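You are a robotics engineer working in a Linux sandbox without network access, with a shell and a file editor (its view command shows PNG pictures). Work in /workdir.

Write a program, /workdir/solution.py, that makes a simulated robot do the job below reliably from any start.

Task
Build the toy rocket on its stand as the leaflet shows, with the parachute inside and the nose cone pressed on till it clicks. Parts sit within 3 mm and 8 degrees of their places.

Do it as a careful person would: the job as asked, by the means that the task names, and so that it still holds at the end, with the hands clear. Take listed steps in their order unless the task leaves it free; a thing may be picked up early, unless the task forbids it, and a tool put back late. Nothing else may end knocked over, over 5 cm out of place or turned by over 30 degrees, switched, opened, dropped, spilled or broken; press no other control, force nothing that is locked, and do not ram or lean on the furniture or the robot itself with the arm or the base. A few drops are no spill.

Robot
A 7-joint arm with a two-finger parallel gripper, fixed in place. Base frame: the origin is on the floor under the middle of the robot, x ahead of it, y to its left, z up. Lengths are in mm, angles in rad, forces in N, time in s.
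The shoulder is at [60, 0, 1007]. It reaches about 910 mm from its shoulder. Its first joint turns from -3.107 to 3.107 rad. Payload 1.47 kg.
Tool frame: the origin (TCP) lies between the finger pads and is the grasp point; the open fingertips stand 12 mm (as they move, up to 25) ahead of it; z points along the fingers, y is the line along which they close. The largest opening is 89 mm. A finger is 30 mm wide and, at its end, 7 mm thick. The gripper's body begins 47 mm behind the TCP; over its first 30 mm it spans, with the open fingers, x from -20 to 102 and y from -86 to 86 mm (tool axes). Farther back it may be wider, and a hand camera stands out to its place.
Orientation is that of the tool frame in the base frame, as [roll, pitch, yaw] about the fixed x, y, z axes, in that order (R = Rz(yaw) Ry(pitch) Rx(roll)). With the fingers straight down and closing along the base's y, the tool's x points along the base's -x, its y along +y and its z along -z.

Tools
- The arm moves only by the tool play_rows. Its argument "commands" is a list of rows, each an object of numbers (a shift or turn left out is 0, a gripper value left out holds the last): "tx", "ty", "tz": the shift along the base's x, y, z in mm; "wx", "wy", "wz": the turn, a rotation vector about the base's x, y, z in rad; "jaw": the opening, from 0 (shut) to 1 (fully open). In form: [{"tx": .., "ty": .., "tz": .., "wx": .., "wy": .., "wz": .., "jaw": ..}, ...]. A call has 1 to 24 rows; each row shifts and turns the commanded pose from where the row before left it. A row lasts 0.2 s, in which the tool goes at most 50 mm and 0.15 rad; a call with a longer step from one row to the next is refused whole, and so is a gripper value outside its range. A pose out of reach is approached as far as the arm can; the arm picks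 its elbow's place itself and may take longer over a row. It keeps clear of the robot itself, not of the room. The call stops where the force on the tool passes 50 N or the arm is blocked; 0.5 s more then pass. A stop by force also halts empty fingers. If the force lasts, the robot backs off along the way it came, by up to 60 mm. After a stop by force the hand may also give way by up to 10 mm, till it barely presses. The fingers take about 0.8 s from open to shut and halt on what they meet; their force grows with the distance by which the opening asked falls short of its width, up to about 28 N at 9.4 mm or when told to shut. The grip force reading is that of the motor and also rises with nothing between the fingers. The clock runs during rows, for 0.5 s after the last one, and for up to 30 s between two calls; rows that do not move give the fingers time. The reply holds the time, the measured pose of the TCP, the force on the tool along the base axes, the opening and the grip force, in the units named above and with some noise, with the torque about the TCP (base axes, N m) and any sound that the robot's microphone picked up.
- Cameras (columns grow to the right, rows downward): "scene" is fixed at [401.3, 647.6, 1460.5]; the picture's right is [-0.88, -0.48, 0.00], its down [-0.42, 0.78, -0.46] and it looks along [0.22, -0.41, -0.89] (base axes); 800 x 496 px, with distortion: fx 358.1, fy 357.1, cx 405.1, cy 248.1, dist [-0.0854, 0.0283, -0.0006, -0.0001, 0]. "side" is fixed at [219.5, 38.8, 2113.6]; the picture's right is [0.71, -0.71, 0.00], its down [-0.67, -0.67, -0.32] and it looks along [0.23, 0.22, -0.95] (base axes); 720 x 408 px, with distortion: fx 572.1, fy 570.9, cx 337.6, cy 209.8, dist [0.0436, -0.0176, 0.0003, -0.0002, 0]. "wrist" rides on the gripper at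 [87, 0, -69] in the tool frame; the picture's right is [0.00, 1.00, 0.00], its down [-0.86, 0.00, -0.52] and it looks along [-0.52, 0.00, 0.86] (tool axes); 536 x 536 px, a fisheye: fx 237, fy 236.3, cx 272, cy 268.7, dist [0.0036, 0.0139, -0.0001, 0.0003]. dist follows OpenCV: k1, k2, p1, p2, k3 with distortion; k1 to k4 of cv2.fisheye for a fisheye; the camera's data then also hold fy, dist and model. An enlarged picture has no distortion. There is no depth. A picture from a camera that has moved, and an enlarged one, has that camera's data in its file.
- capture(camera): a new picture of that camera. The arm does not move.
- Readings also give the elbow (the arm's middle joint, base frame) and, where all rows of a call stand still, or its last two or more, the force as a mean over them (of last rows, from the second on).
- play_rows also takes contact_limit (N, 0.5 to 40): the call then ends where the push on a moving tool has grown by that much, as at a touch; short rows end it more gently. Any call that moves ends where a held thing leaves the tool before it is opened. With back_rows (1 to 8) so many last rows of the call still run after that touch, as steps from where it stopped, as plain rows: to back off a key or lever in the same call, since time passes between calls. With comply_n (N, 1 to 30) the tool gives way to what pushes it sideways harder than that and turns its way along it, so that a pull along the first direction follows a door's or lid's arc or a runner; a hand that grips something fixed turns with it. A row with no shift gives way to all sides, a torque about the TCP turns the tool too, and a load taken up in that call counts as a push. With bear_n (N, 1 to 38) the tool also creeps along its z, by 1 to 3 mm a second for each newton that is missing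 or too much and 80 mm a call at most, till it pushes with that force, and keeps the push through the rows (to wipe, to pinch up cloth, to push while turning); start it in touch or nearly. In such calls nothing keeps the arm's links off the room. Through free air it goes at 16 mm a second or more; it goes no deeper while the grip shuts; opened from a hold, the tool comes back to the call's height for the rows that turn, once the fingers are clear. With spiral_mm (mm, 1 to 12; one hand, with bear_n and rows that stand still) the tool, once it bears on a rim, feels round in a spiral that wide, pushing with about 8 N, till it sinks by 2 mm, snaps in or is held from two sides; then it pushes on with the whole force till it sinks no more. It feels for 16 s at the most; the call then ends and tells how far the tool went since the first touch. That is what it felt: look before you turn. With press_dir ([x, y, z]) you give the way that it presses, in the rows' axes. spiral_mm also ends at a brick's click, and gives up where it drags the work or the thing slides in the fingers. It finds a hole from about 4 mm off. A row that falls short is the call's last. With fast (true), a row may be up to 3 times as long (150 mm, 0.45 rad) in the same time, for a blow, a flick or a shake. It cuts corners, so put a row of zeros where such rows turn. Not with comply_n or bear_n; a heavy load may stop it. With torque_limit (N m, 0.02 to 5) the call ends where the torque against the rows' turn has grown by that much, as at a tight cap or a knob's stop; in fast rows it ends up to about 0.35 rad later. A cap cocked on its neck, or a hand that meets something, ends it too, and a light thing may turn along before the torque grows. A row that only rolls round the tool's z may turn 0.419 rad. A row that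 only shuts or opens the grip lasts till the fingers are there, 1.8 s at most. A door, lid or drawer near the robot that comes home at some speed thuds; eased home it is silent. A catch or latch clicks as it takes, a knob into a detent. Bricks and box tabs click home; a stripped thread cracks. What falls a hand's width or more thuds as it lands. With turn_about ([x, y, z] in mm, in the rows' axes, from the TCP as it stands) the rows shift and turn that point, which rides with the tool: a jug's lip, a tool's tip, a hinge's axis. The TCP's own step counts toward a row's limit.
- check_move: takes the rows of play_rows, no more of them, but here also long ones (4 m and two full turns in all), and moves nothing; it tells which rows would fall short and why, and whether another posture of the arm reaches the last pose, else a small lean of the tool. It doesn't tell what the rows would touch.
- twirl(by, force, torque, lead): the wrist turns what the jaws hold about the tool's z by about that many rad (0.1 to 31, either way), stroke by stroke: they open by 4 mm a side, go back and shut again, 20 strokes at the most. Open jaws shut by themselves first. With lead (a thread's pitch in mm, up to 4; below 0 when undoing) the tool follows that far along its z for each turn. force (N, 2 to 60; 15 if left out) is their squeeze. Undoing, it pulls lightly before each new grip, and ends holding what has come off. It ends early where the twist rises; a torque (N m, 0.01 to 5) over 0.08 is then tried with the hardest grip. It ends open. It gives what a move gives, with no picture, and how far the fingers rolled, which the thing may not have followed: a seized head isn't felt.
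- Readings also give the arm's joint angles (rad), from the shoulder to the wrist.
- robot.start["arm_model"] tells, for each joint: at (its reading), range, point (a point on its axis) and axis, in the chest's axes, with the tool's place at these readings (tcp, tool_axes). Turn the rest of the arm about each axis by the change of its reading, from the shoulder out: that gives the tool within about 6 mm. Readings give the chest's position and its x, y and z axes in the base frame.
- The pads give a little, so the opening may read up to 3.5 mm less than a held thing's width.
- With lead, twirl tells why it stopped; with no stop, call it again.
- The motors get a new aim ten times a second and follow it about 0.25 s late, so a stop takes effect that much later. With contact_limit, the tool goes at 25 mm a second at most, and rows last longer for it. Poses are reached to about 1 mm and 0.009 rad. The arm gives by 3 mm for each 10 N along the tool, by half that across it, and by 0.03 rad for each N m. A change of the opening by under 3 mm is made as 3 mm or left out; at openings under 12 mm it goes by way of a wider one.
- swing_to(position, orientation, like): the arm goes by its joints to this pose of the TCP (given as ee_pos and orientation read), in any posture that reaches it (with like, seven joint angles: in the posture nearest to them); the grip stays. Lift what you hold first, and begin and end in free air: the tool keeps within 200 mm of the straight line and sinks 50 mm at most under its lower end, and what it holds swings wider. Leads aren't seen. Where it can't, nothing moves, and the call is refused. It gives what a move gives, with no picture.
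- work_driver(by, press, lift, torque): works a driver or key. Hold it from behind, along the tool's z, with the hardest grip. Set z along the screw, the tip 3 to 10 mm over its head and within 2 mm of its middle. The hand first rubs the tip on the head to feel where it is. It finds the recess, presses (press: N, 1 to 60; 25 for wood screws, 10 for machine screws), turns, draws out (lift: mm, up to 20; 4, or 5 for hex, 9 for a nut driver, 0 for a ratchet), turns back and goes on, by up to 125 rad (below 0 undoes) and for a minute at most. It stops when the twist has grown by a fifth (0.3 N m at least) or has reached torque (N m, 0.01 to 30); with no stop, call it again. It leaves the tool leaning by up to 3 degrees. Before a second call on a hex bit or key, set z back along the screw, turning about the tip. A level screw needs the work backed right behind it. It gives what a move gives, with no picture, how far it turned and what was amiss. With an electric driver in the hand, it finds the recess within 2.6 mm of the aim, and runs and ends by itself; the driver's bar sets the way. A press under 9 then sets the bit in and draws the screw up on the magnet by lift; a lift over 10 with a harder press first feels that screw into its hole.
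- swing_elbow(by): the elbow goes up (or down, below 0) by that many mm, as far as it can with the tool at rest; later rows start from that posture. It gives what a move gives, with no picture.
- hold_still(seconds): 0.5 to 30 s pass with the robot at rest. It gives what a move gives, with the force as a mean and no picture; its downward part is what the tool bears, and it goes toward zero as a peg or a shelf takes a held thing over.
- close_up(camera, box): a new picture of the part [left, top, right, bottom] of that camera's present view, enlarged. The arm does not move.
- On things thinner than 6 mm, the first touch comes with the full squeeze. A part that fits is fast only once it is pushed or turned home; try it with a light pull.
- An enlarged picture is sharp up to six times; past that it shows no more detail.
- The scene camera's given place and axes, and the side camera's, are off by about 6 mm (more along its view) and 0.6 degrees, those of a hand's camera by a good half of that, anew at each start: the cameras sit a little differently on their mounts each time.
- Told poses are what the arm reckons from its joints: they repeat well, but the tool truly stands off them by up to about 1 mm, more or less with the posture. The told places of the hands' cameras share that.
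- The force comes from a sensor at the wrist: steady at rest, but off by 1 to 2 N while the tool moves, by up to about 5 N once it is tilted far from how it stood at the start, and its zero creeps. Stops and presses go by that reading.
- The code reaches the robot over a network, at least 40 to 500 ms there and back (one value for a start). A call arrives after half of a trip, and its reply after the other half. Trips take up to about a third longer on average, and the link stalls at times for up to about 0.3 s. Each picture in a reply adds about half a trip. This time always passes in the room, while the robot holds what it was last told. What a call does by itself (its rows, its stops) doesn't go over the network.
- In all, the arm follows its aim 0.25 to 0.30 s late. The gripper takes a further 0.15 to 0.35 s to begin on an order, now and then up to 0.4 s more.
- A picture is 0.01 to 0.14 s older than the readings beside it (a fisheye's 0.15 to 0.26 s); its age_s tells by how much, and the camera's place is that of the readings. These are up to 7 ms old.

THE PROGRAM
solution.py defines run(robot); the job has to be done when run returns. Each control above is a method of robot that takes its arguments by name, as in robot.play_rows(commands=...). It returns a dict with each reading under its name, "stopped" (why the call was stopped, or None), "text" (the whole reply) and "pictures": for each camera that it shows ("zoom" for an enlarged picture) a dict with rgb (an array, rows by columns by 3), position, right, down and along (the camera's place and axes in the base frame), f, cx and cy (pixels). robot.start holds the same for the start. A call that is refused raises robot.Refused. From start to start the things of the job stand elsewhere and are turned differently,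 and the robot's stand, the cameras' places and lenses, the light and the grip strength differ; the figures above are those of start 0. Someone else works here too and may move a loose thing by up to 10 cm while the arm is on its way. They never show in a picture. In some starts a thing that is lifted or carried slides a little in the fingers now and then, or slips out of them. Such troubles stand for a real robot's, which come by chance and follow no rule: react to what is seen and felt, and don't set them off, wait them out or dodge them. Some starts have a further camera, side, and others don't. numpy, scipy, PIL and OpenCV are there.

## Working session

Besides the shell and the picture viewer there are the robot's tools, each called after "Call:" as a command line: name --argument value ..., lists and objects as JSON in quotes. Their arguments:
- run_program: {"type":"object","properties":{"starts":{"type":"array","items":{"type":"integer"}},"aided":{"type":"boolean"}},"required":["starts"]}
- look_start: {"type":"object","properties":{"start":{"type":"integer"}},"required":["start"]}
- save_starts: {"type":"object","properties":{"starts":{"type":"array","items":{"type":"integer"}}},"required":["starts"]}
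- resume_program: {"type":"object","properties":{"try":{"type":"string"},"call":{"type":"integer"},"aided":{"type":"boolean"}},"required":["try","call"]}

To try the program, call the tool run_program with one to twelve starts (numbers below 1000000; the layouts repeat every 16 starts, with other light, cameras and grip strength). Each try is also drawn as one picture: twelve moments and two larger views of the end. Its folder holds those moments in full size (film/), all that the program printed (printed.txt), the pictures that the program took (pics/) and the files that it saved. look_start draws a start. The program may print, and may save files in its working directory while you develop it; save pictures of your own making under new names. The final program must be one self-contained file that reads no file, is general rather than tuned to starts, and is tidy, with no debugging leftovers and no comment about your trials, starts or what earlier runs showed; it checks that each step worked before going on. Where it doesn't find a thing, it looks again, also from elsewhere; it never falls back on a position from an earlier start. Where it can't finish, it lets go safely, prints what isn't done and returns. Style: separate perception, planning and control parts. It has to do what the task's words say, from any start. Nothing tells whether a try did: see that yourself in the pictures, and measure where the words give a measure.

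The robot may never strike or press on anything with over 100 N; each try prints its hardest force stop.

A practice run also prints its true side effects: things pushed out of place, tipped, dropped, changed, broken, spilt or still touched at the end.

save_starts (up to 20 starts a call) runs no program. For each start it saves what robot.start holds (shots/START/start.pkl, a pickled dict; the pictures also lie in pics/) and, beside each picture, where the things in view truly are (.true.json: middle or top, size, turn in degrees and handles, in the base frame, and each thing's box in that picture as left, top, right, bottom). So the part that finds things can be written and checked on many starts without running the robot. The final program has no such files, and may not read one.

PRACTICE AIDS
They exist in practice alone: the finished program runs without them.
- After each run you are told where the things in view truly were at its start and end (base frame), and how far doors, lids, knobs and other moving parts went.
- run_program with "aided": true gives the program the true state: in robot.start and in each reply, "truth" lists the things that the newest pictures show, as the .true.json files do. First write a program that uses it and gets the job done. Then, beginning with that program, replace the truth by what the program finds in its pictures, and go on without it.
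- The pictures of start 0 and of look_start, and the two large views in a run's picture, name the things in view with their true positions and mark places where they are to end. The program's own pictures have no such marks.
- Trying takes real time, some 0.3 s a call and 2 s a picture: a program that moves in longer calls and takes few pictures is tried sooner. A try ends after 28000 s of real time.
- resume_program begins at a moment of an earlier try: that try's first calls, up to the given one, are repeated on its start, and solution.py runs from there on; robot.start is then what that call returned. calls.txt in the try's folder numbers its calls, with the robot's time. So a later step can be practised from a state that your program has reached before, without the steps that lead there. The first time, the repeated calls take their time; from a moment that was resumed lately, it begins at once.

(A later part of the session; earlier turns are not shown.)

```bash
cd /workdir/dev; cat src/45_refine.py src/50_kinematics.py; cat x_dbg.py; cat sm.py; cat tr.sh; cat build.sh
```

```text
# ======================================================================================
# Perception: exact poses from enlarged pictures
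# ======================================================================================

def spun(pose, angle):
    """The pose, turned about its own z."""
    return pose @ Pose.upright(0, 0, 0, angle)


def fit_resting(part, pose, picture, screens, reach, rough):
    """Fits a part that rests on something level, within `reach` mm of `pose`. If `rough`, its turn is open."""
    sightings, centre = [Sighting(part.shape, picture, screens)], pose(part.centre)
    standing = pose.axis[2] > 0.9
    guesses = [pose]
    if rough and (not standing or part.period > QUARTER):
        turns = [end + angle for end in ((0,) if standing else (0, math.pi)) for angle in np.arange(-4, 5) * 0.07]
        guesses = [pose.turned(turn(UP * angle), centre) for angle in turns]
    guesses = best_matches(sightings, guesses, reach, np.eye(3)[:2])[:2]
    fits = []
    for guess in guesses:
        if standing:
            pivot, spread = Pose(None, guess(part.centre)), [8, 8, 0.3 if part is FIN else 1, 0.004, 0.004, 0.15 if part.period else 1e-4]
        else:
            across = unit(np.cross(guess.axis, UP))
            pivot = Pose(np.c_[np.cross(across, guess.axis), across, guess.axis], guess(part.centre))
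            spread = [1.5, 8, 8, 0.15, 0.04, 0.15 if part.period else 1e-4]
        fit = fit_pose(sightings, guess, pivot, spread)
        if rough and part.period == QUARTER:
            spins = best_matches(sightings, [spun(fit[0], a) for a in np.arange(12) * QUARTER / 12], 0, [UP])
            fit = max((fit_pose(sightings, spin, pivot, spread) for spin in spins[:3]), key=lambda entry: entry[1])
        fits.append(fit)
    pose, share = max(fits, key=lambda entry: entry[1])
    if part is TUBE and not standing and redness(picture, pose(UP * 86)) > redness(picture, pose(UP * 9)):
        return fit_resting(part, pose.turned(turn(UP * math.pi), pose(part.centre)), picture, screens, 3, False)
    return pose, share


def redness(picture, point):
    u, v = np.clip(picture.project(point), 4, np.array(picture.rgb.shape[1::-1]) - 5).astype(int)
    red, green, _ = picture.rgb[v - 4:v + 5, u - 4:u + 5].mean((0, 1)) + 4
    return math.log(red / green)


def fit_fins(ways, picture, screens, count):
    """Of the holder's possible poses, the one that best shows `count` fins, and the poses of those it shows."""
    results = []
    for way in ways:
        cheeks = [*screens, way(HOLDER.shape.faces)]
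        fits = [fit_resting(FIN, way @ place, picture, cheeks, 2, False) for place in FIN_PLACES]
        fits = [(pose, share) for pose, share in fits if share > 0.55 and redness(picture, pose([4, 0, 51])) > 0.25]
        results.append((way, sorted(fits, key=lambda fit: -fit[1])[:count]))
    way, fits = max(results, key=lambda result: sum(share for _, share in result[1]))
    return way, [pose for pose, _ in fits]


def fit_held(part, offset, picture, width):
    """Fits the part in the fingers, where it may have slid from `offset`. All is in the tool frame."""
    sightings = [Sighting(part.shape, picture, [hand_shape(width).faces])]
    spread = [0.6, 0.2, 2, 0.004, 0.03, 0.004] if part is FIN else [1.5, 0.5, 2, 0.015, 0.05, 0.04]
    guesses = [offset.turned(turn([0, angle, 0]), UP * 8) for angle in np.arange(-3, 4) * 0.06]
    guesses = [offset] + best_matches(sightings, guesses, 9, np.eye(3)[::2])[:2]
    fits = [fit_pose(sightings, offset, Pose(None, UP * 8), spread, start=guess) for guess in guesses]
    return max(fits, key=lambda fit: fit[1] - 0.02 * np.linalg.norm(fit[0].p - offset.p))


def fit_height(part, seat, depth, picture, screens):
    """How far above its seat a part stands, at most `depth`, and the share of its edges that agree."""
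    sightings = [Sighting(part.shape, picture, screens)]
    guesses = [seat.shifted(UP * height) for height in np.arange(0, depth + 3, 3.0)]
    guesses = [seat] + best_matches(sightings, guesses, 2, np.eye(3)[:2])[:2]
    spread = [0.7, 0.7, 8, 0.01, 0.01, 0.03 if part.period else 1e-4]
    fits = [fit_pose(sightings, seat, seat, spread, start=guess) for guess in guesses]
    pose, share = max(fits, key=lambda fit: fit[1] - 0.005 * abs(fit[0].p[2] - seat.p[2]))
    return pose.p[2] - seat.p[2], share
# ======================================================================================
# Planning: reach, clearance and routes
# ======================================================================================

SHOULDER = np.array([60.0, 0.0, 1007.0])
DOWNWARD = np.diag([1.0, -1.0, -1.0])


def azimuth(point):
    return bearing(point - SHOULDER)


def radius(point):
    return math.hypot(*(point - SHOULDER)[:2])


def stance_of(pose, near_twist=0.0):
    """A tool pose as (x, y, z, lean about the outward line, lean about the sideways line, twist).

    The angles count from the line that runs out from the shoulder, so the twist goes with the
    last joint, and a straight line between two stances never winds the wrist past its end.
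    """
    local = turn(-UP * azimuth(pose.p)) @ pose.R
    lean = align(-UP, local[:, 2])
    twist = bearing((lean.T @ local)[:, 0])
    return np.r_[pose.p, turn_vector(lean)[:2], near_twist + wrap(twist - near_twist)]


def pose_of(stance):
    point = np.asarray(stance[:3], float)
    return Pose(turn(UP * azimuth(point)) @ turn([stance[3], stance[4], 0]) @ turn(UP * stance[5]) @ DOWNWARD, point)


class Kinematics:
    """The arm's joints, from the model that the robot gives."""

    def __init__(self, start):
        model = start['arm_model']
        chest = np.array(start['chest position'], float)
        self.rest, self.limits = np.array(model['at']), np.array(model['range']) + [0.04, -0.04]
        self.points, self.axes = np.array(model['point']) + chest, unit(model['axis'])
        self.tool = Pose(Rotation.from_matrix(np.array(model['tool_axes']).T).as_matrix(), model['tcp'] + chest)

    def forward(self, joints):
        """The tool's pose, and a point and the axis of each joint."""
        turns = turn(self.axes * (joints - self.rest)[:, None])
        R, p, points, axes = np.eye(3), np.zeros(3), [], []
        for rotation, point, axis in zip(turns, self.points, self.axes):
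            points.append(R @ point + p)
            axes.append(R @ axis)
            R = R @ rotation
            p = points[-1] - R @ point
        return Pose(R, p) @ self.tool, np.array(points), np.array(axes)

    def solve(self, pose, joints, rounds=25):
        """Joint angles near the given ones for a pose, and by how much (about mm) they miss it."""
        joints, miss = np.array(joints, float), np.inf
        for _ in range(rounds):
            tool, points, axes = self.forward(joints)
            error = np.r_[pose.p - tool.p, 300 * turn_vector(pose.R @ tool.R.T)]
            miss = np.linalg.norm(error)
            if miss < 0.5:
                break
            jacobian = np.c_[np.cross(axes, tool.p - points), 300 * axes].T
            for _ in range(2):
                step = jacobian.T @ np.linalg.solve(jacobian @ jacobian.T + 150 * np.eye(6), error)
                stuck = ((joints <= self.limits[:, 0]) & (step < 0)) | ((joints >= self.limits[:, 1]) & (step > 0))
                if not stuck.any():
                    break
                jacobian[:, stuck] = 0
            joints = np.clip(joints + step / max(1, np.abs(step).max() / 0.4), *self.limits.T)
        return joints, miss

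    def posture(self, pose, spare=6.0):
        """Elbow-up joint angles for a pose, or None if it is not in easy reach."""
        if np.linalg.norm(pose.p - 247 * pose.axis - SHOULDER) > 725:
            return None
        goal = stance_of(pose)
        joints = np.array([azimuth(pose.p), 0.2, 0, 1.9, 0, math.pi - 2.1, np.clip(-goal[5], -3, 3)])
        home = stance_of(self.forward(joints)[0], goal[5])
        for share in (0.25, 0.5, 0.75):
            joints, _ = self.solve(pose_of(home + share * (goal - home)), joints, 3)
        joints, miss = self.solve(pose, joints)
        points = self.forward(joints)[1]
        stretch = np.linalg.norm(points[5] - points[1])
        easy = abs(joints[2]) < 1.5 and joints[1] < 1.4 and 185 < stretch < 648.9 - spare
        return joints if miss < 1.0 and easy else None

    def awkwardness(self, joints):
        """A cost for postures near the end of the arm's reach or of the last joint's range."""
        points = self.forward(joints)[1]
        stretch = np.linalg.norm(points[5] - points[1])
        return float(1.5 * ramp(stretch, 625, 645) + ramp(stretch, 260, 185) + 1.5 * ramp(abs(joints[6]), 2.7, 3.0)
                     + abs(joints[2]))


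# ---- development wrappers
import pickle as _pk, time as _time, traceback as _tb
_LOG=open('trace.txt','w'); _N=[0]; _DEPTH=[0]; _CALLS=[0]
def _t(*a): _LOG.write(' '.join(str(x) for x in a)+'\n'); _LOG.flush()
_print=print
def print(*a):
    _t('PRINT',*a)
    if str(a[0])[:1].isupper(): _print(*a)
def _r(v,n=1): return np.round(np.asarray(v,float),n).tolist()
def _overlay(tag,sightings,pose):
    s=sightings[0]; im=s.picture.rgb[:,:,::-1].copy()
    im=(255*(im/255.)**0.7).astype(np.uint8)
    _,px,_=s.edges(pose)
    for u in px: cv2.circle(im,(int(u[0]*8),int(u[1]*8)),6,(0,255,0),-1,cv2.LINE_AA,3)
    cv2.putText(im,tag,(5,18),0,0.55,(0,255,255),2)
    _N[0]+=1; cv2.imwrite(f'o{_N[0]:03d}.jpg',im); return f'o{_N[0]:03d}'
_fr=fit_resting
def fit_resting(part,pose,picture,screens,reach,rough):
    t=_time.time(); p,sh=_fr(part,pose,picture,screens,reach,rough)
    n=_overlay(f'{part.name} {sh:.2f}',[Sighting(part.shape,picture,screens)],p) if reach>2 else ''
    if n: _pk.dump(dict(kind='rest',part=part.name,pose=(pose.R,pose.p),out=(p.R,p.p),data=picture.data,cam=(picture.pose.R,picture.pose.p),screens=list(screens),reach=reach,rough=rough),open(n+'.pkl','wb'))
    _t('  fit',n,part.name,'share %.2f'%sh,'at',_r(p.p),'yaw %.1f'%math.degrees(p.yaw),'axis',_r(p.axis,3),'moved',_r(p.p-pose.p))
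    return p,sh
_fh=fit_held
def fit_held(part,offset,picture,width):
    p,sh=_fh(part,offset,picture,width)
    n=_overlay(f'held {part.name} {sh:.2f}',[Sighting(part.shape,picture,[hand_shape(width).faces])],p)
    d=p@offset.inv()
    _pk.dump(dict(kind='held',part=part.name,pose=(offset.R,offset.p),out=(p.R,p.p),data=picture.data,cam=(picture.pose.R,picture.pose.p),width=width),open(n+'.pkl','wb'))
    _t('  held',n,part.name,'share %.2f'%sh,'slid',_r(d.p,2),'turn',_r(turn_vector(d.R),3))
    return p,sh
_call=Arm.call
def _call2(self,control,**k):
    try: st=_call(self,control,**k)
    except Trouble as e: _t('REFUSED',e); raise
    r=self.reading; _CALLS[0]+=1
    o={a:b for a,b in k.items() if a not in('commands','like','position','orientation')}
    rows=k.get('commands',[]); tot=[sum(x.get(a,0) for x in rows) for a in ('tx','ty','tz')]
    extra=[l for l in r['text'].split('\n') if ':' not in l or l.split(':')[0] not in ('t','ee_pos','orientation','ft_force','ft_torque','width','finger_force','joint angles','elbow','chest position','chest axes','mean force',"joints allow a turn about the tool's z of")]
    _t(f"#{_CALLS[0]} t{r['t']:.0f}",control[:9],len(rows),_r(tot),o or '',[x['jaw'] for x in rows if 'jaw' in x][:1] or '','->',_r(r['ee_pos']),'F',_r(self.force),'w',r['width'],'q',_r(r['joint angles'],1),'|',' '.join(extra)[:260])
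    return st
Arm.call=_call2
for _n in ('whole','close'):
    def _w(f):
        def g(self,*a,**k):
            r=f(self,*a,**k); _CALLS[0]+=1; return r
        return g
    setattr(Eyes,_n,_w(getattr(Eyes,_n)))
_fht=fit_height
def fit_height(part,seat,depth,picture,screens):
    h,sh=_fht(part,seat,depth,picture,screens)
    n=_overlay(f'height {part.name} {h:.1f} {sh:.2f}',[Sighting(part.shape,picture,screens)],seat.shifted(UP*h))
    _pk.dump(dict(kind='height',part=part.name,pose=(seat.R,seat.p),out=(seat.R,seat.p+UP*h),data=picture.data,cam=(picture.pose.R,picture.pose.p),screens=list(screens),depth=depth),open(n+'.pkl','wb'))
    _t('  height',n,part.name,'%.1f share %.2f'%(h,sh)); return h,sh
_ov=Scout.overview
def _ov2(self):
    v=_ov(self); _N[0]+=1; n=f'o{_N[0]:03d}'; cv2.imwrite(n+'.jpg',v.picture.rgb[:,:,::-1])
    _pk.dump(dict(kind='view',data=v.picture.data,cam=(v.picture.pose.R,v.picture.pose.p),open=v.open,things=[(t.part.name,t.pose.R,t.pose.p) for t in self.bench.things()],table=self.bench.table and self.bench.table.corners),open(n+'.pkl','wb'))
    _t('  view',n,*['%s %.2f/%.1f'%(t.part.name[:5],*Evidence(t.part,[v],self.bench.things(t)).score(t.pose)) for t in self.bench.things(self.bench.leaflet) if t.base is None and math.hypot(*(t.centre-v.picture.pose.p)[:2])<330]); return v
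Scout.overview=_ov2
_se=Evidence.search
def _se2(self,table):
    r=_se(self,table); _t('  search',self.part.name,*['%.2f%s%s'%(s,'U' if p.axis[2]>.9 else 'L',_r(p(self.part.centre)[:2],0)) for s,p in r[:3]]); return r
Evidence.search=_se2
_sw=Arm.swing
def _sw2(self,pose,joints):
    r=_sw(self,pose,joints)
    if np.abs(self.joints-joints).max()>0.15: _t('  swing wanted',_r(joints),'got',_r(self.joints))
    return r
Arm.swing=_sw2
for _c in (Builder,Fitter,Scout,Mover):
  for _n,_f in list(vars(_c).items()):
    if _n in ('advance','place_stand','secure','fetch','pick','insert','push_home','put_down','inspect','locate','survey','travel','prepare','check_rocket','tidy'):
        def _w(f,n):
            def g(self,*a,**k):
                _t('>>',n,*[(x[0] if isinstance(x,list) and x else x).part.name for x in a if isinstance(x[0] if isinstance(x,list) and x else x,Thing)])
                return f(self,*a,**k)
            return g
        setattr(_c,_n,_w(_f,_n))
"""compact summary of runs: sm.py RUN"""
import sys,glob,re,ast
import numpy as np
for d in sorted(glob.glob(f'/workdir/runs/{sys.argv[1]}_start*'),key=lambda d:int(d.split('start')[-1])):
    if len(sys.argv)>2 and d.split('start')[-1] not in sys.argv[2:]: continue
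    o=[];n=0;peak=0;lat=0
    try: L=open(d+'/trace.txt').read().split('\n')
    except FileNotFoundError: continue
    for l in L:
        if l.startswith('>> advance'): o.append('\n  '+l.split()[2][:4]+':'); n=0
        m=re.match(r'  held (o\d+) .* share ([\d.]+) slid (\[.*\]) turn (\[.*\])',l)
        if m:
            s=np.array(ast.literal_eval(m[3])); t=np.array(ast.literal_eval(m[4]))
            if np.linalg.norm(s)>2 or np.linalg.norm(t)>0.03 or float(m[2])<0.6: o.append(f'HELD {m[1]} {m[2]} {s.round(1).tolist()} {t.round(2).tolist()}')
        m=re.match(r'  fit (o\d+) (.*) share ([\d.]+) .* moved (\[.*\])',l)
        if m and float(m[3])<0.7: o.append(f'FIT {m[1]} {m[2][:4]} {m[3]}')
        m=re.match(r'  height (o\d+) .* (\S+) share (\S+)',l)
        if m: o.append(f'h{m[2]}'+(f'({m[1]} {m[3]})' if float(m[3])<0.65 else ''))
        if l.startswith('PRINT   inside'): n+=1
        if l.startswith('PRINT   press'):
            f=[float(x) for x in l[l.index('[')+1:-1].split()]; peak=max(peak,f[2]); lat=max(lat,np.hypot(f[0],f[1]))
        m=re.match(r'PRINT .* left (\S+) (\S+) ?(\S*)',l)
        if m: o.append((f'n{n} ' if n else '')+('P' if 'pushed' in l else '')+f'L{float(m[1]):.1f}'+(f'/{float(m[3]):.0f}' if m[3] and float(m[3]) else '')+f' F{peak:.0f}/{lat:.0f}'); peak=lat=n=0
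        elif re.match(r'PRINT [A-Z]',l) or l.startswith('REFUSED') or l.startswith('>> locate') or l.startswith('>> put_down'): o.append('{'+l.replace('PRINT ','')[:130]+'}')
        if l.startswith('#') and not l.endswith('| ') and 'force on the tool changed' not in l: o.append('<'+l.split()[0]+' '+l.split('| ')[-1][:110]+'>')
    t=' '.join(o)
    rows=t.split('\n'); rows=[r if re.search('[{<]|HELD|FIT',r) or k==0 else r.replace('\n','') for k,r in enumerate(rows)]
    print(d.split('/')[-1],re.sub(' +',' ',' |'.join(rows)))
#!/bin/bash
# usage: tr.sh run [start] [from-pattern]  : prints and fits only
d=$(ls -d /workdir/runs/$1_start${2:-*} | head -1)
sed -n "/${3:-.}/,/${4:-zzzz}/p" $d/trace.txt | grep -v '^#.*| $' | grep -v '^>> \(travel\|fetch\|pick\|insert\|inspect\)' | grep -v 'fit  fin' | sed 's/^PRINT *//; s/ q \[[^]]*\]//; s/ axis \[[^]]*, 1.0\]//' | cut -c1-${W:-200}
#!/bin/bash
# usage: build.sh [extra file appended after the sources]
cd /workdir/dev; cat src/*.py $1 > /workdir/solution.py; python3 -m py_compile /workdir/solution.py
```

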